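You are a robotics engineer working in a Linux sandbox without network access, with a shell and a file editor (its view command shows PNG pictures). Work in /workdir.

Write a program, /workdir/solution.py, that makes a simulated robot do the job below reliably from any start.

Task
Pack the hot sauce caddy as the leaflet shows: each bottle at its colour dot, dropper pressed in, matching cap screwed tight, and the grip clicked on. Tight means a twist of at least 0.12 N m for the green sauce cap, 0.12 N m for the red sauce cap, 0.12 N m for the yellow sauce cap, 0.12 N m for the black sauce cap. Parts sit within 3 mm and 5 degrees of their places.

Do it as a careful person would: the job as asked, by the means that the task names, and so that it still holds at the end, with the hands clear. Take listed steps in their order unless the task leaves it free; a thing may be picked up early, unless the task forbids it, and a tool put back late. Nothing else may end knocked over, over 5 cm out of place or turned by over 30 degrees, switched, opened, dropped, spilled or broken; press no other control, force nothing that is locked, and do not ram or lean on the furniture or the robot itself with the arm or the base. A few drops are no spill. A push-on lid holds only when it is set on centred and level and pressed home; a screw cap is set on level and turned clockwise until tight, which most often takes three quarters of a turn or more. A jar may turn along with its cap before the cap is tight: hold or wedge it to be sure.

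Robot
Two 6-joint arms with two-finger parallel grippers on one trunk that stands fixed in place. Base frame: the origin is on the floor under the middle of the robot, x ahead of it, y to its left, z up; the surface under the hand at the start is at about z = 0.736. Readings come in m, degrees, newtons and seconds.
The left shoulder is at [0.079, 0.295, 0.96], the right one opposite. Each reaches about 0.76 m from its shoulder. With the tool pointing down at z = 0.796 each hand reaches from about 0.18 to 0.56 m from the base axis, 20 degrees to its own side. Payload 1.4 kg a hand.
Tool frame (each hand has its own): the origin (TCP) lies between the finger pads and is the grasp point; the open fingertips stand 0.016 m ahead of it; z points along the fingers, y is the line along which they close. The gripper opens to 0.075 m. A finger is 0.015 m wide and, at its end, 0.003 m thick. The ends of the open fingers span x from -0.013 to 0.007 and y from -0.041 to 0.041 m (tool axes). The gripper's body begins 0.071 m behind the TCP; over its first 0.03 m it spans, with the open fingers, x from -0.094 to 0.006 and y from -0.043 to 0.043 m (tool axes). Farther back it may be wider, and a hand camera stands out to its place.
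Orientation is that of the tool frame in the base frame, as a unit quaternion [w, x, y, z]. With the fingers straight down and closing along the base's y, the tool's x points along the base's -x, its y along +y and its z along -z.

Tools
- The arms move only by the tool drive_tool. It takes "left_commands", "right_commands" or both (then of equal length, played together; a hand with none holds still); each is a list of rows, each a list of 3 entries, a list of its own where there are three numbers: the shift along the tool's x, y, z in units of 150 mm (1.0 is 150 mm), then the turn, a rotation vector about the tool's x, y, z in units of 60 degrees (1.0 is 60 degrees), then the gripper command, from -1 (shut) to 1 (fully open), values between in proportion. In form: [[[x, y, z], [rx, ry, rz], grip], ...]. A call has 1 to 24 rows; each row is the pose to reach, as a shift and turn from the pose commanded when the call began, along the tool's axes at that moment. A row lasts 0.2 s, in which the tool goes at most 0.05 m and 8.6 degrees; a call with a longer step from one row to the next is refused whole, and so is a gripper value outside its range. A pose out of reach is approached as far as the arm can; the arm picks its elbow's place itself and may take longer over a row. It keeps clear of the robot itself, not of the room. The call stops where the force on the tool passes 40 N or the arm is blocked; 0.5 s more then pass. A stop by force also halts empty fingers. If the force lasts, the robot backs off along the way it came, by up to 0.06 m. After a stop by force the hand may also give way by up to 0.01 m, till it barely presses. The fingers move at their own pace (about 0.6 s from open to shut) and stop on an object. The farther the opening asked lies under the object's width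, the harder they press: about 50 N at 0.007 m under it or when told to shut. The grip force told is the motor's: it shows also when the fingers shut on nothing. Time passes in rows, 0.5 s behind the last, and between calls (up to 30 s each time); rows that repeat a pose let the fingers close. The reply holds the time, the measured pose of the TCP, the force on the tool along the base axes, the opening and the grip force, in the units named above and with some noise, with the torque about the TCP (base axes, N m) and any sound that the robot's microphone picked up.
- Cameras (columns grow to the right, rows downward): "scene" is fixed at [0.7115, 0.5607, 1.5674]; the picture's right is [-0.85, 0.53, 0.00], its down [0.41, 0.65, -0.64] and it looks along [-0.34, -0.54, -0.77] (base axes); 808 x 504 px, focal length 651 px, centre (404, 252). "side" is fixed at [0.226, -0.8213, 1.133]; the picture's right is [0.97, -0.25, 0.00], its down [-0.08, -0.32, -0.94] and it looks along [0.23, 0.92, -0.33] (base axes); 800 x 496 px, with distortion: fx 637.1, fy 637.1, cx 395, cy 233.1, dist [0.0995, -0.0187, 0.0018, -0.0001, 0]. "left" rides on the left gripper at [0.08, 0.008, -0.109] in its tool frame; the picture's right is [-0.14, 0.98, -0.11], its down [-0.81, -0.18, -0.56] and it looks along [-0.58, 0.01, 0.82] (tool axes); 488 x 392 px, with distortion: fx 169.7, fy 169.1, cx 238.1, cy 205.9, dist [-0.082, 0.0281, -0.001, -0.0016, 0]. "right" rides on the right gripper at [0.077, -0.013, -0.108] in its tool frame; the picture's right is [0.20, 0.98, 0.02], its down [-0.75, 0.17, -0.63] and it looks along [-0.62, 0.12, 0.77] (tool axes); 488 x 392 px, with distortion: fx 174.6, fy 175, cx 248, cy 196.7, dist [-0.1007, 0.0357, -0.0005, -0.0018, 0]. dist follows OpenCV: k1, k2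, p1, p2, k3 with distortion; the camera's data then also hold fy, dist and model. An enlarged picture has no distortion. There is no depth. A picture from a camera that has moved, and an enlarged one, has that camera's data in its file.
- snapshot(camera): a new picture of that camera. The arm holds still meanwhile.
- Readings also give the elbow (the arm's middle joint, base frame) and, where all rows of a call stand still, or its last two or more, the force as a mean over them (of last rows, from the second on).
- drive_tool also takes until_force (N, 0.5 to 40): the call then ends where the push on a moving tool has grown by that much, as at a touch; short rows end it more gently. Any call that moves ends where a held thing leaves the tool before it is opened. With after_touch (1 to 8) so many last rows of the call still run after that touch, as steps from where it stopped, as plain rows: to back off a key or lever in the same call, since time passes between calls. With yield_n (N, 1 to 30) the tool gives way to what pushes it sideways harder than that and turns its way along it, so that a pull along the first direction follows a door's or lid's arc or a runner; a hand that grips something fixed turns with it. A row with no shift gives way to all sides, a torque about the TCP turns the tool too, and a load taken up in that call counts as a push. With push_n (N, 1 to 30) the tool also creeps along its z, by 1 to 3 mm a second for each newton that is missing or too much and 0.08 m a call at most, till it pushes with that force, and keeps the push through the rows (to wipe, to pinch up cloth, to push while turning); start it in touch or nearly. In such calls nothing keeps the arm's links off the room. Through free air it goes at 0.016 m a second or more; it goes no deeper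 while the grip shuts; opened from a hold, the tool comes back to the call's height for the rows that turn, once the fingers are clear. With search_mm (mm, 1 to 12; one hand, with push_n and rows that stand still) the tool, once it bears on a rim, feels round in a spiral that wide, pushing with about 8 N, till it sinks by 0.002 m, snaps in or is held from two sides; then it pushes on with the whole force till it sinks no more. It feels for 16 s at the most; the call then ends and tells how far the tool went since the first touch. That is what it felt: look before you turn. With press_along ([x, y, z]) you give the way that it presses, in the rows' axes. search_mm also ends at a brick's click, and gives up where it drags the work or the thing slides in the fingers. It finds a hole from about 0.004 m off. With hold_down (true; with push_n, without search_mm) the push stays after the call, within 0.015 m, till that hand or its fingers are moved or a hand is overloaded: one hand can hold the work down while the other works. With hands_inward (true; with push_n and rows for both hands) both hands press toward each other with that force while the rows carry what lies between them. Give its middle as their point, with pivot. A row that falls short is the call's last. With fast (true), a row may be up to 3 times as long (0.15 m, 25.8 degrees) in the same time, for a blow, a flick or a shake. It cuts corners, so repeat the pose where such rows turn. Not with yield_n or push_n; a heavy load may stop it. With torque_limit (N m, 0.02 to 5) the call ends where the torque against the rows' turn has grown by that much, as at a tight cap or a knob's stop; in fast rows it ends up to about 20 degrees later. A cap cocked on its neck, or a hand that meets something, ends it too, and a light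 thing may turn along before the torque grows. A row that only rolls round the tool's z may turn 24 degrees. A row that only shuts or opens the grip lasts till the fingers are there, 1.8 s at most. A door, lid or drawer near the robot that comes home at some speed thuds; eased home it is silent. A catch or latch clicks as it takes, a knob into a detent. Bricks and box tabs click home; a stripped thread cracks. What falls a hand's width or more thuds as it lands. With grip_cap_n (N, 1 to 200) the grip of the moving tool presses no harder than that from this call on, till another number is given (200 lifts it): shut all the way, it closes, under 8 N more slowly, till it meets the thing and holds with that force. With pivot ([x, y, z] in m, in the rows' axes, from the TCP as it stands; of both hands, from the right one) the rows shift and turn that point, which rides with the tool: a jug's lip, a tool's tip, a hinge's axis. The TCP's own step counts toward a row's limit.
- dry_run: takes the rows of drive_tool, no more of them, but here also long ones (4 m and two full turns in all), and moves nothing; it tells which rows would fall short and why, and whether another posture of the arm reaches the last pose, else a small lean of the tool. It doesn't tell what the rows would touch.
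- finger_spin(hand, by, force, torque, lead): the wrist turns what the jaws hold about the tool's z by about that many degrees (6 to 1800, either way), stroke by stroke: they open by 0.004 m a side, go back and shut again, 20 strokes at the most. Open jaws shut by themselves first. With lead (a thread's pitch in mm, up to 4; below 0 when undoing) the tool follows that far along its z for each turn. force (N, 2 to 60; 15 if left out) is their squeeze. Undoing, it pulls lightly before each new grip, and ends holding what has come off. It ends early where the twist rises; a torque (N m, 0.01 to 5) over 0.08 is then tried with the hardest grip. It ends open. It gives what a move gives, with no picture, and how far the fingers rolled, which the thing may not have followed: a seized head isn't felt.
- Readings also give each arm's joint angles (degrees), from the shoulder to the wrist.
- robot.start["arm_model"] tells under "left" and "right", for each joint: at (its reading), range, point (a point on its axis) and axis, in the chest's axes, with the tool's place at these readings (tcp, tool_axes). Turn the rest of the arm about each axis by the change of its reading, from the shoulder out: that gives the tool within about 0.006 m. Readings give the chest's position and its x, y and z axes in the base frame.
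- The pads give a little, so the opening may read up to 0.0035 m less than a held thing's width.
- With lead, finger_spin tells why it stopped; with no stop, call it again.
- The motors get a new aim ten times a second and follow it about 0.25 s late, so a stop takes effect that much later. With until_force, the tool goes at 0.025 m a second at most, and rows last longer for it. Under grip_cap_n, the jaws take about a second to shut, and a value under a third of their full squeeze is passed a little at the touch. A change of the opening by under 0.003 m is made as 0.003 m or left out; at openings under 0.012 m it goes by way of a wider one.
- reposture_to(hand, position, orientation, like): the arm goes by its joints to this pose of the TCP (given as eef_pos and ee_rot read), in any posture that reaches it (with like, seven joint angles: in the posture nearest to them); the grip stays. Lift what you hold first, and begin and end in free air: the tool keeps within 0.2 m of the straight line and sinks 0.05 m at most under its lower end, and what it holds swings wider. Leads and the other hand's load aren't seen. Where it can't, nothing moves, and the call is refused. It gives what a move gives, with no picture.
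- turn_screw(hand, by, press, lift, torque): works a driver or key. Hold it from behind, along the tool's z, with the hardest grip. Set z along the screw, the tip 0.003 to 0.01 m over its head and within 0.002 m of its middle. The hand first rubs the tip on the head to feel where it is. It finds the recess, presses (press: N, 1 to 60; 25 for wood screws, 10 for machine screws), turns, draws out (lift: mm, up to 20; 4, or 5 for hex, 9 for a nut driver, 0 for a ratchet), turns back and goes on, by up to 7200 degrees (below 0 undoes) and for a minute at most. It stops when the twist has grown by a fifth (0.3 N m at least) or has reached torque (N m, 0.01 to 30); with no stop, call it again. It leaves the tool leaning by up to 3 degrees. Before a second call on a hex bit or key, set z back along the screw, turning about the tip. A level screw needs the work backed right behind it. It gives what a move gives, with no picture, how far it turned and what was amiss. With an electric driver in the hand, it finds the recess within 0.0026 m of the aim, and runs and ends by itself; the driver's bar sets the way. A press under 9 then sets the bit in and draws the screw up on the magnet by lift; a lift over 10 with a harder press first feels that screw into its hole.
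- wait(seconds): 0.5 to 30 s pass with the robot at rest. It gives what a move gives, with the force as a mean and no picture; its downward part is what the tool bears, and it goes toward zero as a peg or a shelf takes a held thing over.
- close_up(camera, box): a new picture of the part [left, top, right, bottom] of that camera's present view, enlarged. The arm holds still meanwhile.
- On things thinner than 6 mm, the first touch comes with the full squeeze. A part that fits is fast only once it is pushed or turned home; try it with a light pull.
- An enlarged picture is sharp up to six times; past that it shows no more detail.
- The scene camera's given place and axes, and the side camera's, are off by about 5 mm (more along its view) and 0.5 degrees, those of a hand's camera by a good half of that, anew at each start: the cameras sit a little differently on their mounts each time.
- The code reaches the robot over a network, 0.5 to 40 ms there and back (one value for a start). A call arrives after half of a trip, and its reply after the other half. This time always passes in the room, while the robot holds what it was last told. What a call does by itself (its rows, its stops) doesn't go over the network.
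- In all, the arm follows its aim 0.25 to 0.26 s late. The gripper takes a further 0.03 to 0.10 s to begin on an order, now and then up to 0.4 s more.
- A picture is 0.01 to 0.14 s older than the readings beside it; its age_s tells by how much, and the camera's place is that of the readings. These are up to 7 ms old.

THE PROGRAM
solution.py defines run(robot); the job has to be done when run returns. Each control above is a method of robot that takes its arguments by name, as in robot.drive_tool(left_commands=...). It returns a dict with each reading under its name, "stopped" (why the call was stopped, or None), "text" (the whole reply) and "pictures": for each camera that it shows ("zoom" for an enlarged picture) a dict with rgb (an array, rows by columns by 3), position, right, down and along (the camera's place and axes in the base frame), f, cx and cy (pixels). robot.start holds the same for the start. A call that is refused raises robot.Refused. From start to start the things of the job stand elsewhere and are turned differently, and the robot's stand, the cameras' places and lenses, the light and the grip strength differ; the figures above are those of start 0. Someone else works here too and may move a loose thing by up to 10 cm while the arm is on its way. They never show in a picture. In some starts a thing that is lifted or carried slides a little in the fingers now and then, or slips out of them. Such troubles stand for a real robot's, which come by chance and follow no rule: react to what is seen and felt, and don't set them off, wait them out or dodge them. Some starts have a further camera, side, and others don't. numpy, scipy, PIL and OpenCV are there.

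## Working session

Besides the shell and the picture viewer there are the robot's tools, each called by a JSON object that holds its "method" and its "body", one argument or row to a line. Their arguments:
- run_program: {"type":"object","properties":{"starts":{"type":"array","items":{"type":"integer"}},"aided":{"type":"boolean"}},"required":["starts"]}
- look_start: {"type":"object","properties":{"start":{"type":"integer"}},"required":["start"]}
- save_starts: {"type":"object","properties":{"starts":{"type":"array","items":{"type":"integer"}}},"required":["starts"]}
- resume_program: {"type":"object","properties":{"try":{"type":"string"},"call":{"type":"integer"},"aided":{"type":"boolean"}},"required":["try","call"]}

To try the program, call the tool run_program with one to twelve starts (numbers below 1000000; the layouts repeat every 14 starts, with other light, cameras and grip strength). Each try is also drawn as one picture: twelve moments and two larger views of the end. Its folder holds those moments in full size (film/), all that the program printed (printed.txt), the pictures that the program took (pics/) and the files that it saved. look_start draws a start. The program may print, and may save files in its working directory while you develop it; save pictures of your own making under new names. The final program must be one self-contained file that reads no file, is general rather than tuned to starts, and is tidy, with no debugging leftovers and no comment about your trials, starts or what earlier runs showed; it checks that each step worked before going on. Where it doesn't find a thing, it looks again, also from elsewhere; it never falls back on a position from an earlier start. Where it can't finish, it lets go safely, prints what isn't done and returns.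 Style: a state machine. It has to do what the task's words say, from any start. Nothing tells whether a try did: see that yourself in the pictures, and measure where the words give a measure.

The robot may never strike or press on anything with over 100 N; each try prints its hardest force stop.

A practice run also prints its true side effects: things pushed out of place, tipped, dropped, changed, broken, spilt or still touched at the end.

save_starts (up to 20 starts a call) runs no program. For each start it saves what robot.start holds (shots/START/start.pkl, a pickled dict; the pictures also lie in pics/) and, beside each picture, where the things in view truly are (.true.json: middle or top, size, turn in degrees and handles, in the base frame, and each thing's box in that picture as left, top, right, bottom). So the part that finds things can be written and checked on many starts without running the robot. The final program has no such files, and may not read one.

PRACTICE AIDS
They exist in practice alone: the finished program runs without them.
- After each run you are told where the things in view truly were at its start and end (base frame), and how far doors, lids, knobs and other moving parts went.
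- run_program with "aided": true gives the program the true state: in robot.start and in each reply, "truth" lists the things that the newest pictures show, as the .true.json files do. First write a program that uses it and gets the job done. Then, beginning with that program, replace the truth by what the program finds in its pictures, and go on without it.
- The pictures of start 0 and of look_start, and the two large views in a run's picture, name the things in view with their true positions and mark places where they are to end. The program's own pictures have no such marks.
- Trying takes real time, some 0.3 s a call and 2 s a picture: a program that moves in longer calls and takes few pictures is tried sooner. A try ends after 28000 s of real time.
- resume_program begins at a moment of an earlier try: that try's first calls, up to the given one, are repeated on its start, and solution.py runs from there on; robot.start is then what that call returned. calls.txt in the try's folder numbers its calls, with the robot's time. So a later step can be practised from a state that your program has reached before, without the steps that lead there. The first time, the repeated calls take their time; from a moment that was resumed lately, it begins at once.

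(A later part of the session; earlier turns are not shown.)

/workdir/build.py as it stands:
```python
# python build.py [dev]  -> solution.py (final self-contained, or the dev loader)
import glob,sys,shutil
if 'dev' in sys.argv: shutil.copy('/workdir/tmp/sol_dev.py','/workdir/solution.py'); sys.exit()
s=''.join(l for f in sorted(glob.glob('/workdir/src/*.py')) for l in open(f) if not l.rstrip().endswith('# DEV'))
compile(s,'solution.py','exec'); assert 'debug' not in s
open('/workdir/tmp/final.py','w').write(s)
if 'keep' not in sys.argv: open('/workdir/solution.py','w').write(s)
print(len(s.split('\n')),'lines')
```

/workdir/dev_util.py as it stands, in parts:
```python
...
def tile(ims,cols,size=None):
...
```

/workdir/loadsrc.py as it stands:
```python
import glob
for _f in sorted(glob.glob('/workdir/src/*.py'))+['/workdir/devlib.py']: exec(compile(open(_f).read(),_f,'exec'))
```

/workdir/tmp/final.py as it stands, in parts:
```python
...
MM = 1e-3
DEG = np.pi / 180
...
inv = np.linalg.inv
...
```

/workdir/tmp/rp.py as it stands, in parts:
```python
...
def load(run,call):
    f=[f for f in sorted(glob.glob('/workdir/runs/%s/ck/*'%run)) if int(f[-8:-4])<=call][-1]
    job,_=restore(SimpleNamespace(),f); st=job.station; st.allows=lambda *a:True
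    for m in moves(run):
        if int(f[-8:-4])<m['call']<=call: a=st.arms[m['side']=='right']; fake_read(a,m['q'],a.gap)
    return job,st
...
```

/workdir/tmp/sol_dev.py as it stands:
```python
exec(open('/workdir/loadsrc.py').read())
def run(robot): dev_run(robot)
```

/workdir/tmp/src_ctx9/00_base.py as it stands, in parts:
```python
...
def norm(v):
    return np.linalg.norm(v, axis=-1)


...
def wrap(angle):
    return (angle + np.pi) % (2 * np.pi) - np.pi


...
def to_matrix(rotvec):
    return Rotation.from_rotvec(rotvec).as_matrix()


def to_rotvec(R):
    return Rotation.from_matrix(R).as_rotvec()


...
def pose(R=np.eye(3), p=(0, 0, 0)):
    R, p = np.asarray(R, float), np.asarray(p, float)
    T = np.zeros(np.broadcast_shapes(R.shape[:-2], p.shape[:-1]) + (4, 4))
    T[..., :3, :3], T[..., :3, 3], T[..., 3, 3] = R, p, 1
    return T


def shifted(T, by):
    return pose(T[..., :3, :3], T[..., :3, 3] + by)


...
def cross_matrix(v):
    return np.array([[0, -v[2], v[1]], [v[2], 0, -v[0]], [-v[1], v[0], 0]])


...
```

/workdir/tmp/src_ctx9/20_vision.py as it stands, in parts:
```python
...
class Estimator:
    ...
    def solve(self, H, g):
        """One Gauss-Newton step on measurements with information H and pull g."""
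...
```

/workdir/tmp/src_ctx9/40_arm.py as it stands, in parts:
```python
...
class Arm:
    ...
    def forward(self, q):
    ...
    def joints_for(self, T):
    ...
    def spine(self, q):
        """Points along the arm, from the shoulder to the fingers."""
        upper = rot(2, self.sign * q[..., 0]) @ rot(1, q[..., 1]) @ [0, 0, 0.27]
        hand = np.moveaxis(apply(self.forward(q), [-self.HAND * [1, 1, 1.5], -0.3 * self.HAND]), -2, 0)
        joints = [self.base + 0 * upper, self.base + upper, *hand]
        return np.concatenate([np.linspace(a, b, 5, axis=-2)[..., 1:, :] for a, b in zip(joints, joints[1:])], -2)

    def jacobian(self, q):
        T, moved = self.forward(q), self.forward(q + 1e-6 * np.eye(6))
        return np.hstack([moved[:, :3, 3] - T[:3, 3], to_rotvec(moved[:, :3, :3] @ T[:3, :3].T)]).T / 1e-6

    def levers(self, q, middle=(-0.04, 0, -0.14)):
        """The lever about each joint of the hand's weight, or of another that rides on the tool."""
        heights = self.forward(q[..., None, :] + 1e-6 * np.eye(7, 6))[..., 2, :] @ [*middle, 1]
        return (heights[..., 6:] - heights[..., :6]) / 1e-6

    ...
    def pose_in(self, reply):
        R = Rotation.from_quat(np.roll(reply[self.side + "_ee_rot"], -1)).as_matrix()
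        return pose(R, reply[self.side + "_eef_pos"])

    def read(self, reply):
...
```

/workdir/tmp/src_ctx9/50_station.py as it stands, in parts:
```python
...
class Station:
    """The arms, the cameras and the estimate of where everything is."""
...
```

```bash
cd /workdir && rm -rf runs/042_*/pics; python build.py dev; cat > tmp/cal.py <<'E'
__name__='x'; exec(open('/workdir/tmp/rp.py').read())
from scipy.optimize import least_squares
import dev_util
np.set_printoptions(precision=2)
ST=Station(SimpleNamespace(start=dev_util.load(0)))
def data(s,side):
    out,P=pickle.load(open('/workdir/runs/042_start%d/cal.pkl'%s,'rb')); O=[o for o in out if o['side']==side and o['k']>=3]
    ix=np.concatenate([np.arange(o['slots'].start,o['slots'].stop) for o in O]); a=ST.arms[side=='right']
    Q=np.array([o['q'] for o in O]); S=np.array([o['sense'] for o in O]); C=np.array([o['T'] for o in O])
    return SimpleNamespace(a=a,Q=Q,S=S,C=C,R=P[np.ix_(ix,ix)],M=O[0]['mount'],name='%d%s'%(s,side[0]))
DS=[data(s,side) for s in(19,22,24) for side in('left','right')]
def lev(d,m=(-.04,0,-.14)): return d.a.levers(d.Q,m)
def fit(d,feats,jit=.05):
    # feats: list of (joint, values, sd, name)
    n=len(d.Q); B=np.zeros((n,6,len(feats)))
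    for k,f in enumerate(feats): B[:,f[0],k]=f[1]*DEG
    sg=np.r_[[3]*3,[.3]*3,[25]*3,[.4]*3,[f[2] for f in feats]]
    R=d.R.copy()
    for i,q in enumerate(d.Q):
        J=d.a.jacobian(q); T=d.a.forward(q); J[:3]-=cross_matrix(T[:3,:3]@d.M[:3,3])@J[3:]; R[6*i:6*i+6,6*i:6*i+6]+=J@J.T*(jit*DEG)**2+np.diag([.15e-3]*3+[.02*DEG]*3)**2
    Wt=inv(np.linalg.cholesky(R))
    def res(x):
        G=pose(p=x[6:9]*MM+(.4,0,.8))@pose(to_matrix(x[9:12]*DEG))@pose(p=(-.4,0,-.8))
        T=G@d.a.forward(d.Q+B@x[12:])@d.M@pose(to_matrix(x[3:6]*DEG),x[:3]*MM); d.G=G; d.Mx=d.M@pose(to_matrix(x[3:6]*DEG),x[:3]*MM)
        return np.c_[(d.C-T)[:,:3,3],to_rotvec(d.C[:,:3,:3]@T[:,:3,:3].transpose(0,2,1))]
    r=least_squares(lambda x:np.r_[Wt@res(x).ravel(),x/sg],np.zeros(len(sg)),loss='soft_l1',f_scale=2.5); e=res(r.x)
    d.jres=wrap(d.a.joints_for(inv(d.G)@d.C@inv(d.Mx))-d.Q-B@r.x[12:])/DEG
    return r.cost*2,r.x,e
def base(d):
    L=lev(d); return [(j,1,3,'o%d'%j) for j in range(6)]+[(j,L[:,j],(0,2,3,6,20)[j],'s%d'%j) for j in range(1,5)]+[(j,d.S[:,j],.2,'b%d'%j) for j in range(6)]
def cands(d):
    Q=d.Q; c=[]; Ls={'h':lev(d),'z':lev(d,(-.044,0,0))-lev(d,(-.044,0,-.1)),'x':lev(d,(.056,0,0))-lev(d,(-.044,0,0)),'y':lev(d,(-.044,.1,0))-lev(d,(-.044,0,0))}
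    for j in range(6):
        for k in range(6):
            c+=[(j,Q[:,k]-Q[:,k].mean(),2,'j%d lin%d'%(j,k))]
        c+=[(j,f(m*Q[:,j]),2,'j%d %s%d'%(j,f.__name__,m)) for f in(np.sin,np.cos) for m in(1,2,3)]
        if j: c+=[(j,L[:,j],10,'j%d lev %s'%(j,n)) for n,L in Ls.items()]+[(j,np.tanh(Ls['h'][:,j]/.004),1,'j%d sgnlev'%j)]
    return c
if 'go' in sys.argv:
  for d in DS:
    c,x,e=fit(d,base(d)); print(d.name,len(d.Q),'chi %.0f'%c,e.std(0)/([MM]*3+[DEG]*3),'jres',d.jres.std(0),'\n   o',x[12:18],'s',x[18:22],'b',x[22:],'G',x[6:12])
  chosen=[]
  for it in range(4):
    names=[c[3] for c in cands(DS[0])]; b0=np.array([fit(d,base(d)+[cands(d)[k] for k in chosen])[0] for d in DS])
    Cs=[cands(d) for d in DS]; g=np.array([[fit(d,base(d)+[c[k] for k in chosen+[i]])[0] for d,c in zip(DS,Cs)] for i in range(len(names))]); g=b0-g
    o=np.argsort(-g.sum(1))[:4]; print('chi',np.int32(b0)); [print('  ',names[i],np.int32(g[i])) for i in o]; chosen.append(o[0])
    print('  values',np.array([fit(d,base(d)+[c[k] for k in chosen])[1][-1] for d,c in zip(DS,Cs)]))
E
timeout 570 python tmp/cal.py go | sed 's/  */ /g'
```

```text
19l 44 chi 238 [0.36 0.53 0.42 0.07 0.08 0.06] jres [0.08 0.18 0.28 0.36 0.07 0.31] 
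 o [ 0.55 0.29 0.27 2.11 2.28 -1.41] s [ 1.41 -0.34 6.68 15.92] b [-0.18 -0.09 -0.03 -0.03 -0.05 -0.07] G [12.68 -2.76 1.82 -0.39 -0.83 -0.02]
19r 45 chi 1992 [2.30 1.80 1.85 0.15 0.31 0.16] jres [0.21 1.23 2.73 1.81 0.22 0.71] 
 o [-0.05 1.13 -0.65 5.24 1.00 -0.52] s [ 1.95 0.23 7.16 16.62] b [-0.18 -0.13 0.08 -0.03 -0.04 -0.05] G [24.73 2.05 4.25 0.70 -1.60 0.03]
22l 45 chi 187 [0.43 0.49 0.46 0.07 0.08 0.05] jres [0.09 0.16 0.27 0.28 0.09 0.19] 
 o [-0.28 0.14 0.09 0.22 0.77 -5.05] s [ 1.31 -0.14 7.21 16.15] b [-0.17 -0.06 -0.01 -0.02 -0.04 -0.06] G [ 2.34 -6.23 -0.52 -0.04 -1.37 0.01]
22r 45 chi 224 [0.64 0.82 0.77 0.09 0.12 0.08] jres [0.12 0.20 0.41 0.35 0.20 0.19] 
 o [-0.09 0.52 0.45 -0.45 -1.29 2.53] s [ 1.26 -0.26 6.66 15.89] b [-0.17 -0.06 -0.03 -0.06 -0.04 -0.06] G [ 3.88 -4.57 2.63 -0.13 -1.16 0.01]
24l 45 chi 188 [0.28 0.24 0.30 0.06 0.08 0.05] jres [0.05 0.09 0.13 0.19 0.07 0.15] 
 o [-0.08 0.37 0.21 1.03 -1.20 -2.01] s [ 1.40 -0.39 8.01 17.16] b [-0.18 -0.08 -0.01 -0.03 -0.03 -0.06] G [11.09 5.95 5.36 -0.04 -1.09 -0.02]
24r 44 chi 4066 [4.90 1.98 1.92 0.17 0.43 0.15] jres [0.45 1.82 3.68 2.34 0.22 0.94] 
 o [ 0.55 3.74 -3.70 7.16 1.33 -2.35] s [-1.82 4.39 3.77 10.79] b [-0.19 -0.01 -0.11 -0.05 -0.08 -0.18] G [19.39 -3.20 4.55 -0.19 -1.01 0.04]
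chi [ 238 1992 187 223 187 4065]
 j3 lin1 [ 0 87 0 0 1 541]
 j3 lin2 [ 1 111 0 0 0 465]
 j2 sin1 [ 3 349 0 0 0 167]
 j2 cos2 [ 2 324 0 0 0 166]
 values [ 0.02 0.49 -0.01 -0.02 0.04 1.42]
chi [ 238 1904 187 223 186 3524]
 j2 sin1 [ 3 331 0 0 1 4]
 j2 cos2 [ 2 311 0 0 1 4]
 j2 sin3 [ 1 262 0 0 2 5]
 j0 lin2 [ 1 2 0 1 0 247]
 values [-0.28 -2.93 -0.02 -0.00 0.15 -0.39]
chi [ 234 1573 187 223 185 3519]
 j0 lin2 [ 1 1 0 1 0 251]
 j0 lin1 [ 0 6 0 0 0 212]
 j5 lin2 [ 0 34 0 0 0 143]
 j5 lin1 [ 0 22 0 0 0 117]
 values [-0.03 0.03 -0.01 -0.02 0.01 -0.53]
chi [ 233 1571 187 222 184 3268]
 j5 lin2 [ 0 32 0 0 0 273]
 j5 lin1 [ 0 21 1 0 0 189]
 j5 lin3 [ 0 13 0 0 0 151]
 j2 lin1 [ 0 43 3 5 0 74]
 values [-0.00 -0.16 -0.02 -0.02 -0.00 -0.50]
```

```bash
cd /workdir && cat > tmp/cal2.py <<'E'
exec(open('/workdir/tmp/cal.py').read())
import matplotlib; matplotlib.use('Agg'); import matplotlib.pyplot as plt
fig,ax=plt.subplots(3,3,figsize=(12,9))
for row,d in zip(ax,[DS[1],DS[5],DS[3]]):
    L=lev(d); fixed=(L*np.array([0,1.35,-.3,7.1,16.3,0])-d.S*[.18,.07,.02,.03,.04,.06])*DEG
    def tool(x): return d.a.forward(d.Q+fixed+np.r_[x[0],0,0,x[1:4]]*DEG)
    def res(x): return to_rotvec(d.C[:,:3,:3]@(to_matrix(x[4:7]*DEG)@tool(x)[:,:3,:3]@d.M[:3,:3]@to_matrix(x[7:10]*DEG)).transpose(0,2,1))/DEG
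    x=least_squares(lambda x:np.r_[res(x).ravel()/.08,x[6]*30,x[7:]/.3],np.zeros(10),loss='soft_l1').x; print(d.name,x,res(x).std(0))
    F=d.a.forward(d.Q); true=((d.C@inv(d.M))-F)[:,:3,3]/MM; pred=(tool(x)-F)[:,:3,3]/MM
    for k in range(3): row[k].scatter(pred[:,k],true[:,k],c=np.arange(len(true)),s=14); row[k].set_title(d.name+' xyz'[k+1]); row[k].axis('equal'); row[k].grid()
plt.tight_layout(); plt.savefig('/workdir/tmp/a.png',dpi=80)
E
python tmp/cal2.py 2>&1 | tail
```

```text
Traceback (most recent call last):
  File "/workdir/tmp/cal2.py", line 2, in <module>
    import matplotlib; matplotlib.use('Agg'); import matplotlib.pyplot as plt
    ^^^^^^^^^^^^^^^^^
ModuleNotFoundError: No module named 'matplotlib'
```

View /workdir/tmp/a.png

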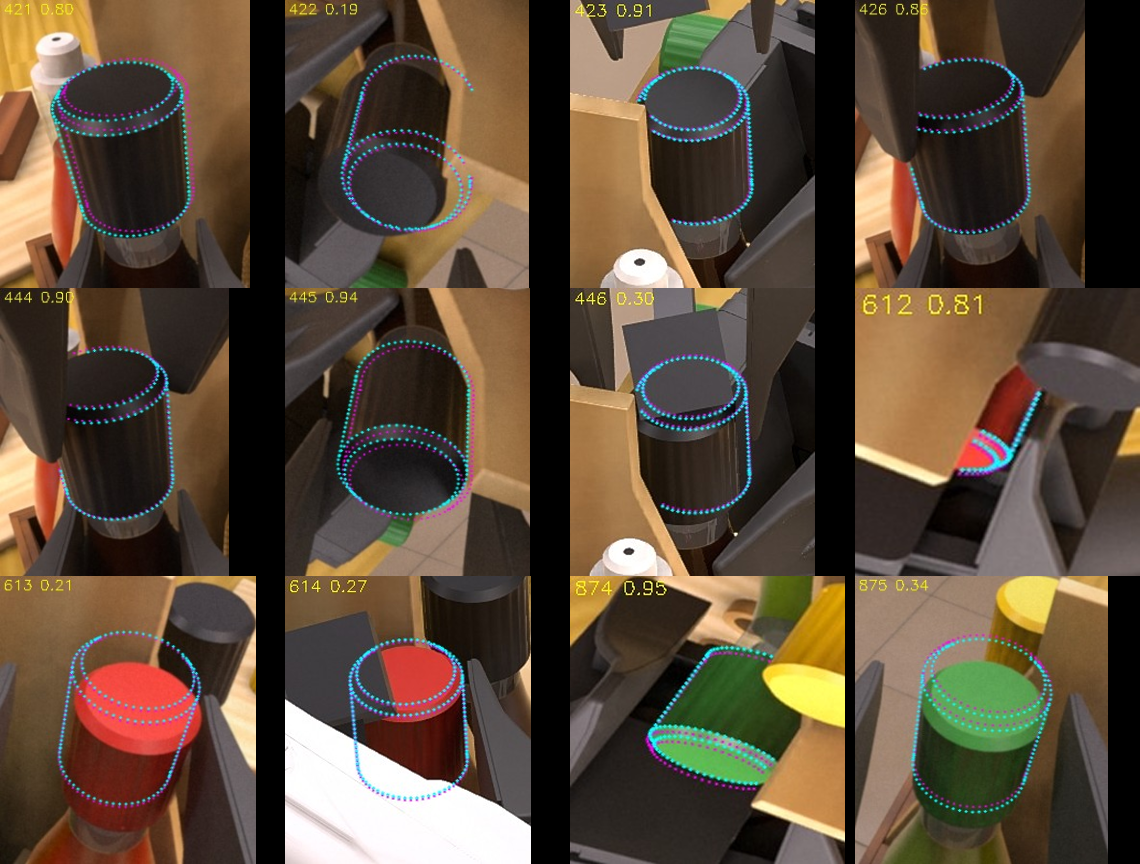

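```bash
cd /workdir && cat > tmp/cal2.py <<'E'
exec(open('/workdir/tmp/cal.py').read())
np.set_printoptions(precision=1)
for d in DS:
    L=lev(d); fixed=(L*np.array([0,1.35,-.3,7.1,16.3,0])-d.S*[.18,.07,.02,.03,.04,.06])*DEG
    def tool(x): return d.a.forward(d.Q+fixed+np.r_[x[0],0,0,x[1:4]]*DEG)
    def res(x): return to_rotvec(d.C[:,:3,:3]@(to_matrix(x[4:7]*DEG)@tool(x)[:,:3,:3]@d.M[:3,:3]@to_matrix(x[7:10]*DEG)).transpose(0,2,1))/DEG
    x=least_squares(lambda x:np.r_[res(x).ravel()/.08,x[6]*30,x[7:]/.3],np.zeros(10),loss='soft_l1').x; print(d.name,x,res(x).std(0)*100)
    F=d.a.forward(d.Q); true=((d.C@inv(d.M))-F)[:,:3,3]/MM; pred=(tool(x)-F)[:,:3,3]/MM
    print('  |true|',np.percentile(norm(true),[0,25,50,75,90,100]),'min',true.min(0),'max',true.max(0))
    if d.name in('24r',):
        c,x,e=fit(d,base(d)); pred-=np.median(pred-true,0)
        for i in np.argsort(norm(pred))[::2]: print('  ',i,np.int32(d.Q[i]/DEG),pred[i],true[i],'%.1f %.1f'%(norm(pred[i]),norm(true[i])))
E
python tmp/cal2.py 2>&1 | sed 's/  */ /g;s/\[ /[/g'
```

```text
19l [0.5 2.7 2.3 -1.4 -0.4 -0.9 0.0 0.1 -0.2 -0.1] [7.2 7.8 5.4]
 |true| [3.6 8.1 10.2 13.5 16.4 19.9] min [-1.1 -5.7 -17.5] max [12.6 8.8 5.5]
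19r [-0.1 6.0 0.9 -0.6 0.6 -1.5 -0.0 0.2 0.3 0.2] [16.7 32.5 15.6]
 |true| [5.5 17.5 23.3 26.4 30.8 35.6] min [-1.0 -20.5 -29.3] max [21.8 6.2 2.5]
22l [-0.3 0.5 0.8 -5.1 -0.0 -1.4 -0.0 0.2 -0.2 -0.1] [6.7 8.3 5.4]
 |true| [2.1 5.8 8.2 10.7 11.3 13.2] min [-6.8 -7.8 -12.3] max [6.0 4.4 1.0]
22r [-0.1 0.5 -1.3 2.5 -0.1 -1.2 0.0 0.3 0.0 -0.0] [9.4 12.0 7.7]
 |true| [1.7 5.2 6.8 8.5 9.6 11.6] min [-3.9 -6.8 -10.2] max [3.0 2.7 -0.3]
24l [-0.0 1.6 -1.3 -2.0 0.0 -1.1 -0.0 0.5 -0.2 -0.2] [6.2 7.7 4.9]
 |true| [2.7 7.1 8.1 9.4 10.3 13.2] min [0.3 0.7 -8.7] max [10.5 10.0 3.1]
24r [0.6 7.0 1.3 -2.5 -0.1 -1.0 0.0 0.3 0.1 0.1] [7.4 30.7 10.2]
 |true| [9.2 20.9 25.9 32.9 35.5 47.6] min [-16.6 -16.0 -40.7] max [24.2 10.2 -4.9]
 32 [17 7 102 67 55 96] [-0.3 -1.0 -9.1] [3.3 1.0 -8.5] 9.2 9.2
 19 [36 43 71 68 38 -38] [6.4 -9.1 -5.6] [6.5 -10.8 -8.3] 12.5 15.1
 4 [12 62 61 72 11 82] [12.1 7.1 -9.4] [2.1 7.1 -7.2] 16.9 10.3
 0 [7 17 102 29 46 21] [2.8 1.9 -17.6] [5.1 1.9 -15.6] 18.0 16.5
 20 [36 19 68 75 52 -83] [4.9 -10.3 -14.9] [8.2 -9.5 -16.2] 18.8 20.5
 1 [3 32 108 11 14 -2] [9.1 8.4 -14.2] [11.4 8.3 -11.9] 18.8 18.5
 35 [41 60 32 74 34 93] [9.6 -4.1 -18.1] [-8.0 -3.8 -19.1] 20.9 21.0
 36 [42 58 38 63 99 -103] [4.6 -10.3 -18.5] [-5.3 -10.8 -18.6] 21.7 22.1
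 26 [36 17 120 -6 116 15] [3.4 -8.3 -23.1] [7.3 -8.7 -21.4] 24.8 24.2
 12 [48 28 32 82 115 52] [5.5 -13.3 -21.4] [5.5 -9.9 -22.0] 25.8 24.7
 23 [34 11 114 -4 7 -20] [17.5 2.9 -19.6] [4.6 2.5 -19.7] 26.4 20.4
 42 [16 31 88 16 7 -108] [13.7 8.2 -23.2] [8.8 8.6 -21.4] 28.2 24.7
 34 [31 69 32 17 8 66] [16.8 10.7 -20.6] [-3.1 10.1 -21.0] 28.6 23.5
 24 [42 4 120 5 58 25] [10.8 -9.6 -25.9] [13.5 -9.8 -28.1] 29.7 32.7
 6 [15 34 68 23 44 58] [11.1 3.5 -28.4] [8.2 3.9 -27.2] 30.7 28.6
 11 [48 62 34 38 103 19] [6.5 -15.5 -27.1] [-6.8 -16.0 -27.8] 31.9 32.8
 30 [22 -3 101 26 66 80] [8.1 1.2 -31.1] [9.8 3.2 -29.3] 32.2 31.1
 16 [46 58 40 23 42 -20] [12.7 -5.5 -30.8] [0.5 -6.3 -32.4] 33.8 33.0
 17 [39 42 35 43 32 -93] [13.2 2.9 -33.1] [1.9 4.4 -34.7] 35.8 35.0
 38 [48 49 78 -3 80 -100] [8.5 -4.3 -35.1] [14.4 -6.6 -32.0] 36.3 35.7
 18 [29 54 42 5 14 -77] [18.8 10.4 -30.5] [5.9 10.2 -30.8] 37.3 33.0
 15 [40 45 62 -6 68 -5] [13.2 0.9 -39.7] [11.9 0.0 -38.5] 41.8 40.3
```

```bash
cd /workdir && grep " pose " runs/042_start24/log.txt | tail -45 | sed 's/  */ /g;s/\[ /[/g' | awk 'NR%4==1'; grep -B9 " pose " runs/042_start24/log.txt | tail -100 | head -22| sed 's/  */ /g;s/\[ /[/g'; grep "found" runs/042_start24/log.txt | sed 's/  */ /g;s/\[ /[/g' | head -9
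```

```text
[521] pose [7.2 17.1 102.1 29.2 46.3 21.3] 9 [1.9 -1.2 1.1] [0.0 0.3 0.5]
[557] pose [12.6 62.6 61.8 72.3 11.6 82.7] 7 [-7.1 -0.3 1.3] [0.1 0.5 0.2]
[590] pose [45.3 54.6 60.1 -1.0 38.0 100.5] 7 [-6.1 -1.7 -1.2] [-0.7 0.3 0.7]
[628] pose [48.2 28.8 32.5 82.1 115.6 52.4] 7 [-3.7 -2.1 -4.1] [-0.5 0.1 0.5]
[660] pose [46.1 58.3 40.6 23.9 42.1 -20.5] 8 [-14.5 -4.5 -1.7] [-1.2 0.6 0.6]
[684] pose [36.1 43.1 71.7 68.5 38.6 -38.7] 3 [0.4 -3.6 -1.2] [-0.7 0.1 0.6]
[713] pose [34.3 11.9 114.2 -4.7 7.6 -20.1] 7 [-12.0 -3.7 -0.8] [-1.1 0.4 0.9]
[748] pose [41.5 30.5 83.4 13.3 96.3 17.2] 7 [1.2 -3.2 -0.8] [-0.7 0.2 0.4]
[781] pose [41.4 1.8 119.9 -2.5 94.3 109.9] 6 [0.7 -0.7 -3.0] [-0.3 -0.1 0.6]
[815] pose [41.0 61.0 32.0 74.5 34.2 93.7] 8 [-16.6 -1.6 -2.0] [-0.5 0.9 0.3]
[849] pose [49.4 19.1 79.9 -6.9 74.1 -55.7] 6 [0.6 -0.8 -3.2] [-1.2 0.1 0.3]
[885] pose [5.1 35.5 102.2 60.1 9.4 -88.5] 9 [5.4 -1.5 0.6] [-0.4 -0.2 0.4]
[806] fit red cap x2 19 #640 ri 0.98/1.0 d34.1
[806] fit yellow cap x2 24 #641 ri 0.99/1.0 d7.2
[806] fit black cap x2 2 #642 ri 0.99/1.0 d0.6
[806] pose [31.4 69.1 32.7 17.2 8.8 66.5] 3 [-18.3 -1.8 0.8] [-0.6 1.2 1.0]
--
[808] fit caddy x2 0 
[809] fit green bottle x2 18 #643 ri 0.96/1.0 d22.9
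[810] fit red bottle x2 14 #644 ri 0.90/0.9 d4.0
[811] fit yellow bottle x2 0 #645 ri 0.94/1.0 d0.3
[812] fit black bottle x2 3 #646 ri 0.94/0.9 d0.3
[813] fit green cap x2 2 #647 ri 0.99/1.0 d0.3
[814] fit red cap x2 1 #648 ri 0.98/1.0 d0.3
[814] fit yellow cap x2 0 #649 ri 0.87/1.0 d0.1
[815] fit black cap x2 0 #650 ri 0.97/1.0 d0.0
[815] pose [41.0 61.0 32.0 74.5 34.2 93.7] 8 [-16.6 -1.6 -2.0] [-0.5 0.9 0.3]
--
[819] fit caddy x2 14 #651 ri 0.86/0.7 d14.6
[820] fit green bottle x2 0 #652 ri 0.94/1.0 d0.2
[821] fit red bottle x2 0 
[822] fit yellow bottle x2 3 #653 ri 0.92/0.5 d0.3
[823] fit black bottle x2 0 
[824] fit tall divider x2 1 #654 ri 0.91/0.6 d0.3
[41] found caddy [514.7 139.6 773.7] yaw -12.4 tilt 0.0 | true [512.0 140.0 774.0] yaw 168.0 tilt 0
[45] found green bottle [569.8 344.7 824.1] yaw -6.2 tilt 0.3 | true [568.0 345.0 826.0] yaw 142.0 tilt 0
[49] found red bottle [569.7 424.1 823.3] yaw 174.2 tilt 0.3 | true [567.0 424.0 826.0] yaw 114.0 tilt 0
[53] found yellow bottle [458.8 439.9 823.5] yaw -6.6 tilt 0.0 | true [456.0 439.0 826.0] yaw -75.0 tilt 0
[57] found black bottle [474.5 322.2 824.7] yaw -6.0 tilt 0.2 | true [472.0 321.0 826.0] yaw -104.0 tilt 0
[63] found tall divider [631.8 -43.1 843.1] yaw -70.2 tilt 0.1 | true [630.0 -45.0 844.0] yaw 110.0 tilt 0
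[66] found low divider [566.4 -66.6 779.1] yaw -70.1 tilt 0.4 | true [564.0 -69.0 780.0] yaw 110.0 tilt 0
[74] found grip [482.7 -109.2 769.4] yaw -57.6 tilt 0.4 | true [481.0 -112.0 769.0] yaw -57.0 tilt 0
[82] found green cap [343.2 334.7 772.7] yaw -5.5 tilt 0.1 | true [341.0 333.0 772.0] yaw 126.0 tilt 0
```

```bash
cd /workdir && cat > tmp/cal3.py <<'E'
exec(open('/workdir/tmp/cal.py').read())
np.set_printoptions(precision=1)
for d in (DS[5],DS[1]):
    L=lev(d); fixed=(L*np.array([0,1.35,-.3,7.1,16.3,0])-d.S*[.18,.07,.02,.03,.04,.06])*DEG
    def tool(x): return d.a.forward(d.Q+fixed+np.r_[x[0],0,0,x[1:4]]*DEG)
    def res(x): return to_rotvec(d.C[:,:3,:3]@(to_matrix(x[4:7]*DEG)@tool(x)[:,:3,:3]@d.M[:3,:3]@to_matrix(x[7:10]*DEG)).transpose(0,2,1))/DEG
    x=least_squares(lambda x:np.r_[res(x).ravel()/.08,x[6]*30,x[7:]/.3],np.zeros(10),loss='soft_l1').x; r=res(x)
    F=d.a.forward(d.Q); e=((d.C@inv(d.M))-tool(x))[:,:3,3]/MM; print(d.name)
    for i in np.argsort(e[:,0])[np.r_[0:12,12:len(e):3]]: print(i,np.int32(d.Q[i,:5]/DEG),np.int32(F[i,:3,3]*100),e[i],r[i])
E
python tmp/cal3.py 2>&1 | sed 's/  */ /g;s/\[ /[/g'
```

```text
24r
34 [31 69 32 17 8] [45 13 101] [5.1 5.6 -5.0] [-0.1 0.9 0.1]
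35 [41 60 32 74 34] [35 17 100] [7.4 6.3 -5.5] [-0.0 0.8 0.1]
9 [42 67 34 33 63] [46 22 91] [8.4 5.9 -4.6] [-0.0 0.5 0.1]
10 [40 55 30 79 85] [42 7 95] [8.8 7.0 -5.5] [-0.0 0.7 0.2]
11 [48 62 34 38 103] [50 16 91] [11.7 5.6 -5.2] [0.0 0.5 0.2]
5 [4 61 50 47 41] [57 -12 88] [12.0 6.1 -3.7] [0.0 0.5 0.1]
18 [29 54 42 5 14] [54 14 109] [12.1 5.9 -4.8] [-0.0 0.4 -0.2]
23 [34 11 114 -4 7] [28 4 102] [12.2 5.7 -4.6] [-0.0 0.3 0.2]
16 [46 58 40 23 42] [42 23 97] [12.8 5.3 -6.1] [-0.0 0.4 0.0]
17 [39 42 35 43 32] [44 17 115] [13.7 7.6 -6.1] [-0.0 0.5 0.0]
4 [12 62 61 72 11] [47 -3 93] [15.0 6.1 -2.3] [0.1 0.3 0.1]
36 [42 58 38 63 99] [53 4 91] [15.1 5.7 -4.6] [0.1 0.6 0.2]
13 [41 36 36 78 69] [39 4 107] [17.1 6.1 -5.7] [-0.0 0.4 0.1]
7 [24 32 51 45 72] [54 2 113] [20.9 7.7 -3.1] [0.0 0.2 0.0]
3 [4 41 72 63 38] [50 -11 97] [23.2 6.8 -2.1] [-0.0 -0.1 -0.1]
12 [48 28 32 82 115] [39 1 115] [25.0 9.6 -5.1] [0.0 -0.1 -0.0]
28 [47 17 81 48 72] [29 8 102] [26.2 7.5 -6.8] [-0.1 -0.1 -0.1]
30 [22 -3 101 26 66] [40 -3 111] [26.7 8.2 -2.7] [-0.1 -0.3 -0.1]
0 [7 17 102 29 46] [44 -12 96] [27.3 6.1 -2.5] [-0.0 -0.1 -0.0]
24 [42 4 120 5 58] [28 5 97] [27.8 5.8 -6.7] [0.1 -0.2 -0.1]
43 [5 35 102 60 9] [38 -11 89] [28.4 5.5 -4.5] [0.1 -0.2 -0.2]
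40 [47 0 114 22 109] [41 -5 102] [28.9 7.0 -2.4] [0.1 0.0 0.0]
41 [49 24 123 -3 123] [42 -6 86] [30.7 4.5 -1.7] [0.0 -0.0 -0.0]
19r
29 [31 69 30 17 8] [45 13 102] [9.9 -2.1 -11.1] [-0.6 1.2 -0.6]
28 [40 60 33 74 35] [35 16 99] [13.0 0.3 -9.4] [-0.5 1.3 -0.3]
30 [46 61 39 42 45] [42 20 91] [16.5 -0.1 -9.2] [-0.5 0.8 -0.3]
27 [25 55 53 31 42] [52 8 96] [16.7 1.1 -4.1] [-0.3 0.6 -0.2]
9 [49 62 38 40 129] [52 9 89] [17.0 1.2 -5.9] [-0.3 0.7 -0.3]
23 [25 29 54 55 18] [37 2 116] [18.0 2.4 -5.4] [-0.2 0.3 -0.1]
26 [24 30 38 74 83] [47 -7 111] [18.7 2.6 -5.5] [-0.2 0.4 -0.2]
43 [8 37 76 -7 17] [54 -5 111] [19.8 3.1 1.4] [0.1 -0.1 -0.2]
32 [41 40 39 73 126] [53 -6 110] [19.9 2.8 -3.9] [-0.1 0.4 -0.1]
22 [27 20 66 29 54] [45 4 118] [20.3 3.8 -1.6] [0.1 -0.1 0.0]
10 [49 56 51 23 77] [43 22 91] [20.3 2.9 -4.4] [-0.2 0.3 -0.1]
8 [48 28 56 48 143] [47 -4 113] [20.5 5.3 -0.8] [0.0 -0.1 0.1]
20 [41 0 124 4 45] [24 5 100] [20.7 3.7 -5.5] [0.1 -0.1 0.4]
38 [19 30 114 -5 10] [34 -1 94] [21.1 3.3 -2.1] [0.0 -0.1 0.1]
21 [48 23 97 -9 64] [35 17 102] [21.4 3.8 -1.8] [0.0 -0.1 -0.0]
16 [37 7 104 11 137] [48 -14 105] [21.8 4.7 -1.7] [0.1 -0.0 0.0]
18 [48 -6 125 16 137] [38 -7 99] [23.0 5.8 -3.4] [0.0 -0.0 0.1]
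12 [41 40 65 38 124] [54 3 95] [23.7 6.4 -1.0] [-0.0 0.0 0.1]
24 [28 43 78 4 50] [52 6 91] [24.0 3.5 1.0] [-0.0 -0.2 -0.1]
25 [28 39 76 44 93] [48 -8 87] [24.3 5.4 -3.1] [0.0 0.1 0.0]
35 [-1 11 97 72 60] [36 -18 99] [24.7 4.8 -4.7] [0.0 -0.1 0.0]
34 [41 10 110 56 100] [27 -12 90] [24.8 5.9 -7.0] [0.1 0.0 0.1]
5 [47 19 117 -2 62] [36 9 90] [25.7 3.4 -1.2] [-0.0 -0.0 0.0]
```

```bash
cd /workdir && cat > tmp/cal4.py <<'E'
exec(open('/workdir/tmp/cal.py').read())
def jac(a,Q):
    T,m=a.forward(Q)[:,None],a.forward(Q[:,None]+1e-6*np.eye(6)); R=m[...,:3,:3]@T[...,:3,:3].swapaxes(-1,-2)
    return np.concatenate([(m-T)[...,:3,3],R[...,[2,0,1],[1,2,0]]],-1).swapaxes(1,2)/1e-6
for d in DS:
    R=d.R.copy()
    for i,q in enumerate(d.Q):
        J=d.a.jacobian(q); T=d.a.forward(q); J[:3]-=cross_matrix(T[:3,:3]@d.M[:3,3])@J[3:]; R[6*i:6*i+6,6*i:6*i+6]+=J@J.T*(.05*DEG)**2+np.diag([.15e-3]*3+[.02*DEG]*3)**2
    d.Wt=inv(np.linalg.cholesky(R)); d.L=lev(d)
def model(d,x,g,mode):
    lam,rho=np.exp(g[:2]); q=d.Q+(x[12:18]+d.L*np.r_[0,g[2:6],0]-d.S*g[6:12])*DEG; W=np.r_[1,1,1,rho,rho,rho]; w=np.r_[x[6:9]*MM,x[9:12]*DEG*('r' in mode)]
    def corr(at): J=jac(d.a,at)*W[:,None]; return (J.swapaxes(1,2)@np.linalg.solve(J@J.swapaxes(1,2)+lam**2*np.eye(6),np.tile(W*w,(len(q),1))[...,None]))[...,0]
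    c=corr(d.Q if 'Q' in mode else q)
    if 't' in mode: c=corr(q+c); c=corr(q+c)
    G=pose(p=x[18:21]*MM+(.4,0,.8))@pose(to_matrix(x[21:24]*DEG*('G' in mode)))@pose(p=(-.4,0,-.8))
    T=G@d.a.forward(q+c)@d.M@pose(to_matrix(x[3:6]*DEG),x[:3]*MM)
    return np.c_[(d.C-T)[:,:3,3],to_rotvec(d.C[:,:3,:3]@T[:,:3,:3].transpose(0,2,1))]
sg=np.r_[[3]*3,[.3]*3,[25]*3,[1]*3,[3]*6,[4]*3,[.7]*3]
for mode in sys.argv[1:]:
    def f(z): return np.concatenate([np.r_[d.Wt@model(d,x,z[:12],mode).ravel(),x/sg] for d,x in zip(DS,z[12:].reshape(6,-1))])
    z0=np.r_[np.log([.03,.3]),1.35,-.3,7,16,.18,.07,.02,.03,.04,.06,np.zeros(144)]; ns=[len(d.Q)*6+24 for d in DS]
    sp=np.zeros((sum(ns),156),bool); sp[:,:12]=1
    for k in range(6): sp[sum(ns[:k]):sum(ns[:k+1]),12+24*k:36+24*k]=1
    from scipy.optimize._numdiff import approx_derivative
    r=least_squares(f,z0,lambda z:approx_derivative(f,z,'2-point',abs_step=1e-3,sparsity=sp).toarray(),loss='soft_l1',f_scale=2.5,max_nfev=25); z=r.x
    print(mode,'chi %.0f'%(2*r.cost),'lam,rho',np.exp(z[:2])*100,'sag',z[2:6],'b',z[6:12])
    for d,x in zip(DS,z[12:].reshape(6,-1)):
        e=model(d,x,z[:12],mode); print('  ',d.name,'%.0f'%np.sum((d.Wt@e.ravel())**2),e.std(0)/([MM]*3+[DEG]*3),'w',x[6:12],'o',x[12:18],'G',x[18:]) if 'v' in mode else 0
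E
python tmp/cal4.py Qv q t Qr QG tG QrGv 2>&1 | sed 's/  */ /g;s/\[ /[/g'
```

```text
Qv chi 10436 lam,rho [2.23 1023.39] sag [1.28 -0.17 6.34 0.95] b [0.17 0.08 0.00 0.04 0.09 0.08]
 19l 917 [0.51 0.62 0.53 0.18 0.11 0.11] w [6.22 -3.64 0.87 0.00 0.00 -0.00] o [0.56 -0.48 0.37 2.08 2.23 -1.42] G [4.69 1.43 -4.98 -0.00 -0.00 -0.00]
 19r 5333 [1.25 1.23 1.45 0.43 0.34 0.20] w [20.04 8.40 0.16 0.00 0.00 -0.00] o [-0.04 -0.39 0.42 4.82 1.20 -0.69] G [2.67 -3.91 -4.65 -0.00 0.00 -0.00]
 22l 1734 [0.96 0.83 1.13 0.24 0.13 0.12] w [2.70 -10.42 -11.67 -0.00 -0.00 -0.00] o [-0.43 -0.76 0.04 0.29 0.98 -5.21] G [-5.26 2.40 3.81 0.00 0.00 0.00]
 22r 1497 [0.72 0.93 1.44 0.19 0.13 0.14] w [0.28 1.88 -3.02 0.00 -0.00 0.00] o [-0.15 -0.15 0.25 -0.34 -0.98 2.41] G [-0.54 -5.14 0.19 -0.00 0.00 -0.00]
 24l 1304 [0.60 0.69 0.77 0.20 0.10 0.12] w [-1.19 0.59 0.65 -0.00 -0.00 0.00] o [-0.11 -0.32 0.06 1.04 -1.22 -2.02] G [8.50 5.18 -1.00 -0.00 0.00 -0.00]
 24r 9724 [3.74 2.64 2.02 0.19 0.33 0.15] w [28.25 4.91 -17.64 -0.00 -0.00 -0.00] o [0.67 0.72 -1.03 6.91 1.73 -2.63] G [-4.87 -2.28 17.12 0.00 0.00 0.00]
q chi 9877 lam,rho [2.51 123.61] sag [1.30 -0.17 6.41 1.99] b [0.17 0.08 0.00 0.04 0.09 0.08]
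t chi 11047 lam,rho [4.87 760.47] sag [1.19 0.06 6.24 3.88] b [0.18 0.07 0.00 0.04 0.08 0.09]
Qr chi 8345 lam,rho [1.11e+01 2.15e+13] sag [0.74 -1.46 9.60 11.18] b [0.18 0.08 0.02 0.05 0.06 0.07]
QG chi 5176 lam,rho [1.71 58.12] sag [1.33 -0.31 7.28 15.98] b [0.17 0.08 0.01 0.04 0.05 0.07]
tG chi 5697 lam,rho [5.00 51835382.80] sag [1.40 -0.55 7.41 16.02] b [0.17 0.08 0.01 0.03 0.04 0.07]
QrGv chi 6979 lam,rho [45.66 45.11] sag [1.28 0.08 6.81 16.71] b [0.18 0.08 0.02 0.04 0.04 0.07]
 19l 241 [0.37 0.47 0.43 0.06 0.08 0.05] w [1.19 3.44 1.15 -0.04 -0.14 0.11] o [0.35 0.37 0.19 2.11 2.24 -1.39] G [10.44 -4.97 1.47 -0.36 -0.79 -0.39]
 19r 4655 [2.25 1.87 2.05 0.16 0.31 0.16] w [1.64 -1.85 -1.52 -0.43 0.14 -0.40] o [-0.44 1.49 -0.67 5.10 0.88 -0.52] G [21.29 5.55 5.60 0.79 -1.68 0.62]
 22l 181 [0.46 0.55 0.47 0.06 0.08 0.05] w [-0.45 2.37 0.38 -0.02 0.06 0.07] o [0.04 0.22 0.00 0.19 0.76 -5.05] G [3.66 -4.82 -0.29 -0.04 -1.41 0.25]
 22r 242 [0.63 0.82 0.77 0.09 0.12 0.07] w [0.63 -1.18 0.82 0.04 0.03 -0.09] o [-0.50 0.56 0.38 -0.49 -1.29 2.52] G [1.28 -1.64 2.55 -0.14 -1.17 0.50]
 24l 187 [0.29 0.25 0.30 0.06 0.08 0.05] w [-0.24 0.91 -1.23 0.18 0.16 0.18] o [-0.93 0.45 0.05 0.97 -1.23 -2.01] G [6.20 0.16 6.19 -0.10 -1.17 -0.98]
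 24r 11013 [5.11 2.14 2.39 0.10 0.29 0.15] w [-1.21 -4.61 7.14 -0.79 -0.19 -1.51] o [0.13 2.37 -2.34 6.85 1.00 -2.49] G [14.80 2.61 1.64 -0.11 -0.77 1.08]
```

```bash
cd /workdir && cat > tmp/cal5.py <<'E'
exec(open('/workdir/tmp/cal.py').read())
np.set_printoptions(precision=1)
for s in (5,10,19,24,22):
    S=dev_util.load(s)
    for a in ST.arms:
        q=np.delete(S[a.side+'_joint angles'],2)*DEG; T=a.pose_in(S); F=a.forward(q); print(s,a.side,q/DEG,(T-F)[:3,3]/MM,to_rotvec(T[:3,:3]@F[:3,:3].T)/DEG,S['chest position'],(S[a.side+'_elbow']-a.spine(q)[3])/MM)
E
python tmp/cal5.py| sed 's/  */ /g;s/\[ /[/g'; sed -i 's/\[4\]\*3,\[.7\]\*3/[15]*3,[.7]*3/' tmp/cal4.py; python tmp/cal4.py QGv qG tG 2>&1 | sed 's/  */ /g;s/\[ /[/g'
```

```text
5 left [13.7 10.0 94.5 75.6 90.3 13.2] [0.3 -0.1 0.0] [0.0 -0.1 0.2] [0.0001, -0.0001, 0.9598] [18.5 -4.9 -5.9]
5 right [-21.2 6.8 98.9 75.3 90.6 -20.6] [0.0 0.0 0.1] [-0.0 -0.0 0.0] [0.0001, -0.0001, 0.9598] [18.3 -6.3 -6.2]
10 left [-6.2 1.3 92.5 86.2 90.7 -7.4] [0.1 0.0 -0.1] [-0.0 0.0 0.1] [0.0, 0.0, 0.96] [19.8 2.3 -6.1]
10 right [-9.8 7.9 98.5 74.7 90.5 -9.2] [0.1 -0.1 0.1] [-0.0 -0.0 -0.1] [0.0, 0.0, 0.96] [18.5 -3.9 -5.2]
19 left [14.9 11.4 92.7 75.9 90.3 14.4] [0.3 -0.1 -0.0] [0.1 -0.0 0.0] [0.0003, -0.0, 0.9599] [18.5 -5.6 -5.7]
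19 right [-21.2 6.7 99.1 75.3 90.6 -20.6] [0.2 0.4 0.1] [-0.1 -0.1 0.0] [0.0003, -0.0, 0.9599] [17.8 -6.5 -6.2]
24 left [-18.5 2.1 103.1 74.8 90.7 -19.4] [-0.2 -0.0 -0.3] [0.0 0.1 -0.1] [0.0001, 0.0001, 0.9599] [18.4 5.9 -5.8]
24 right [-9.7 7.7 100.4 72.9 90.7 -9.0] [-0.2 0.2 -0.3] [0.1 0.0 0.0] [0.0001, 0.0001, 0.9599] [18.3 -2.8 -5.6]
22 left [30.0 13.4 91.7 74.9 90.2 29.3] [0.0 -0.2 0.1] [0.1 -0.1 0.0] [0.0, -0.0, 0.96] [15.9 -9.9 -5.5]
22 right [33.7 19.6 83.6 76.9 90.0 32.8] [0.3 0.3 0.1] [0.1 -0.1 0.0] [0.0, -0.0, 0.96] [14.7 9.9 -5.3]
QGv chi 5245 lam,rho [1.99 106.58] sag [1.30 -0.26 7.20 16.08] b [0.17 0.08 0.01 0.04 0.05 0.07]
 19l 196 [0.26 0.38 0.35 0.07 0.08 0.04] w [6.22 -3.58 1.47 -0.00 -0.00 -0.00] o [-0.01 0.21 0.50 2.01 2.29 -1.39] G [4.43 -3.22 0.77 -0.40 -0.86 -0.61]
 19r 1911 [1.18 0.72 1.31 0.16 0.34 0.15] w [22.07 6.80 1.20 0.00 -0.00 0.00] o [-0.59 1.10 0.67 4.65 1.00 -0.55] G [4.03 2.79 6.68 0.76 -1.93 0.55]
 22l 186 [0.42 0.45 0.41 0.07 0.09 0.05] w [1.53 -2.71 -0.34 0.00 -0.00 0.00] o [-0.04 0.13 0.15 0.22 0.78 -5.03] G [2.20 -2.30 -0.15 -0.05 -1.37 0.26]
 22r 243 [0.62 0.81 0.79 0.10 0.12 0.08] w [0.64 0.21 1.08 -0.00 0.00 0.00] o [-0.73 0.51 0.47 -0.48 -1.29 2.52] G [-0.01 -0.94 1.56 -0.13 -1.17 0.65]
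 24l 202 [0.27 0.26 0.29 0.07 0.08 0.05] w [0.37 0.54 1.46 0.00 -0.00 0.00] o [-1.34 0.38 0.19 1.03 -1.21 -2.00] G [3.93 -1.99 3.61 -0.02 -1.06 -1.29]
 24r 7878 [3.72 2.31 1.75 0.09 0.33 0.12] w [29.22 -4.65 -7.29 0.00 -0.00 0.00] o [1.36 1.51 -1.16 7.03 1.36 -2.38] G [2.92 3.03 10.49 -0.19 -1.51 -0.66]
qG chi 5296 lam,rho [2.35 107.05] sag [1.29 -0.15 7.12 16.38] b [0.18 0.08 0.01 0.04 0.05 0.07]
tG chi 5645 lam,rho [4.91 4957.84] sag [1.41 -0.56 7.42 16.07] b [0.17 0.08 0.01 0.03 0.04 0.07]
```

```bash
cd /workdir && cat > tmp/cal6.py <<'E'
import sys; sys.argv=sys.argv[:1]; exec(open('/workdir/tmp/cal4.py').read())
np.set_printoptions(precision=1)
for d,sel in ((DS[5],2),(DS[4],5)):
    T=shifted(d.C,-np.array([2.5,1.3,-1])*MM)@inv(d.M@pose(to_matrix(np.array([.3,0,0])*DEG))); dq=wrap(d.a.joints_for(T)-d.Q)/DEG+d.S*[.18,.07,.02,.03,.04,.06]
    J=jac(d.a,d.Q); lin=np.linalg.solve(J,np.tile([.028,.005,0,0,0,0],(len(J),1))[...,None])[...,0]/DEG; print(d.name)
    for i in np.argsort(d.Q[:,2])[::sel]: print(np.int32(d.Q[i]/DEG),dq[i],'%.1f'%dq[i,1:4].sum(),lin[i] if sel==2 else '')
E
python tmp/cal6.py| sed 's/  */ /g;s/\[ /[/g'
```

```text
24r
[40 55 30 79 85 62] [0.7 9.5 -16.7 14.7 1.6 -2.7] 7.5 [-1.7 17.8 -34.1 16.3 -0.4 -1.6]
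[48 28 32 82 115 52] [-0.8 10.3 -16.3 12.3 1.1 -4.4] 6.3 [-2.7 10.3 -17.1 5.8 -1.6 -2.4]
[48 62 34 38 103 19] [0.2 6.9 -11.3 12.1 1.0 -3.3] 7.7 [-1.8 13.2 -25.5 11.9 -1.3 -1.3]
[39 42 35 43 32 -93] [0.4 8.7 -14.4 14.4 1.6 -3.5] 8.8 [-1.7 14.0 -25.5 12.8 -1.4 -1.6]
[42 58 38 63 99 -103] [0.2 7.7 -12.7 12.6 1.4 -3.2] 7.6 [-1.7 12.0 -22.7 10.4 -0.6 -1.6]
[29 54 42 5 14 -77] [0.6 5.8 -9.4 13.0 1.7 -4.1] 9.4 [-0.9 12.1 -22.7 11.4 -0.9 -0.8]
[24 32 51 45 72 98] [0.4 6.5 -9.0 9.9 1.5 -3.0] 7.4 [-0.9 9.3 -14.9 5.8 -0.7 -0.6]
[47 28 61 30 55 -7] [-0.9 6.4 -8.1 10.4 0.8 -4.5] 8.7 [-2.2 6.7 -10.3 4.4 -1.9 -1.3]
[40 45 62 -6 68 -5] [-0.4 6.1 -9.1 11.1 0.5 -3.6] 8.1 [-1.6 7.0 -12.3 5.4 -1.5 -0.4]
[36 19 68 75 52 -83] [-0.7 6.4 -7.6 9.4 2.1 -4.4] 8.1 [-2.0 7.0 -9.6 4.1 -0.6 -2.4]
[36 43 71 68 38 -38] [-0.6 6.2 -9.0 11.0 2.3 -4.5] 8.2 [-1.6 7.1 -12.2 7.1 0.1 -2.6]
[38 35 76 4 16 15] [-0.4 5.6 -8.5 14.2 0.9 -6.6] 11.2 [-1.6 6.3 -10.8 6.9 -1.4 -2.5]
[49 19 79 -6 74 -55] [-1.0 5.2 -5.6 8.6 -0.1 -3.7] 8.2 [-2.4 5.2 -7.0 1.8 -2.4 -0.1]
[41 30 83 13 96 17] [-0.8 5.3 -6.7 8.5 0.9 -4.1] 7.1 [-1.8 5.5 -8.5 2.8 -1.5 -1.1]
[42 7 96 31 42 -93] [-1.1 5.6 -5.6 9.3 1.1 -5.3] 9.4 [-2.4 5.6 -6.8 3.1 -1.7 -2.6]
[13 43 101 35 11 66] [0.5 4.0 -7.0 9.9 1.9 -3.0] 6.8 [-0.2 4.8 -9.5 5.7 0.0 -1.0]
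[7 17 102 29 46 21] [0.9 5.2 -6.2 7.6 1.8 -2.4] 6.6 [0.2 5.9 -7.8 1.7 0.1 0.3]
[42 -5 102 41 104 29] [-1.3 4.4 -2.7 4.8 0.5 -4.5] 6.5 [-3.0 5.0 -4.4 -1.2 -2.0 -2.3]
[3 32 108 11 14 -2] [1.0 4.5 -6.7 7.8 1.9 -1.5] 5.6 [0.5 4.7 -7.7 1.4 0.2 1.7]
[47 0 114 22 109 -103] [-1.7 4.9 -3.7 5.4 0.4 -5.0] 6.5 [-3.1 4.8 -4.6 -1.0 -2.2 -2.4]
[41 1 119 -2 94 109] [-1.0 5.1 -4.1 6.0 0.4 -4.2] 7.0 [-2.5 5.2 -5.4 0.1 -2.2 -1.2]
[42 4 120 5 58 25] [-1.5 5.1 -4.2 7.4 0.6 -4.9] 8.2 [-2.7 5.2 -5.8 1.7 -2.0 -2.0]
24l
[40 70 31 83 154 98] [-0.8 -1.3 3.0 -2.5 -1.0 -4.2] -0.8 
[24 41 42 72 104 -78] [-0.7 2.1 -3.7 3.2 -1.1 -2.7] 1.7 
[12 39 69 56 142 -31] [-0.7 0.9 -1.7 1.5 -1.6 -2.9] 0.8 
[37 22 86 27 167 -108] [-0.8 0.0 0.5 -1.8 -1.3 -5.0] -1.2 
[48 50 89 40 167 -55] [-1.1 -0.5 1.2 -2.3 -0.8 -5.1] -1.5 
[8 23 97 35 66 15] [-1.0 1.0 -1.5 2.3 -1.6 -3.1] 1.8 
[23 27 106 22 121 -105] [-1.0 0.5 -1.0 1.6 -1.2 -2.9] 1.1 
[3 0 113 70 117 68] [-1.2 0.4 -0.8 0.3 -1.5 -3.4] -0.1 
[-4 -5 121 20 30 39] [-1.2 1.3 -1.4 2.5 -2.0 -3.4] 2.4 
```

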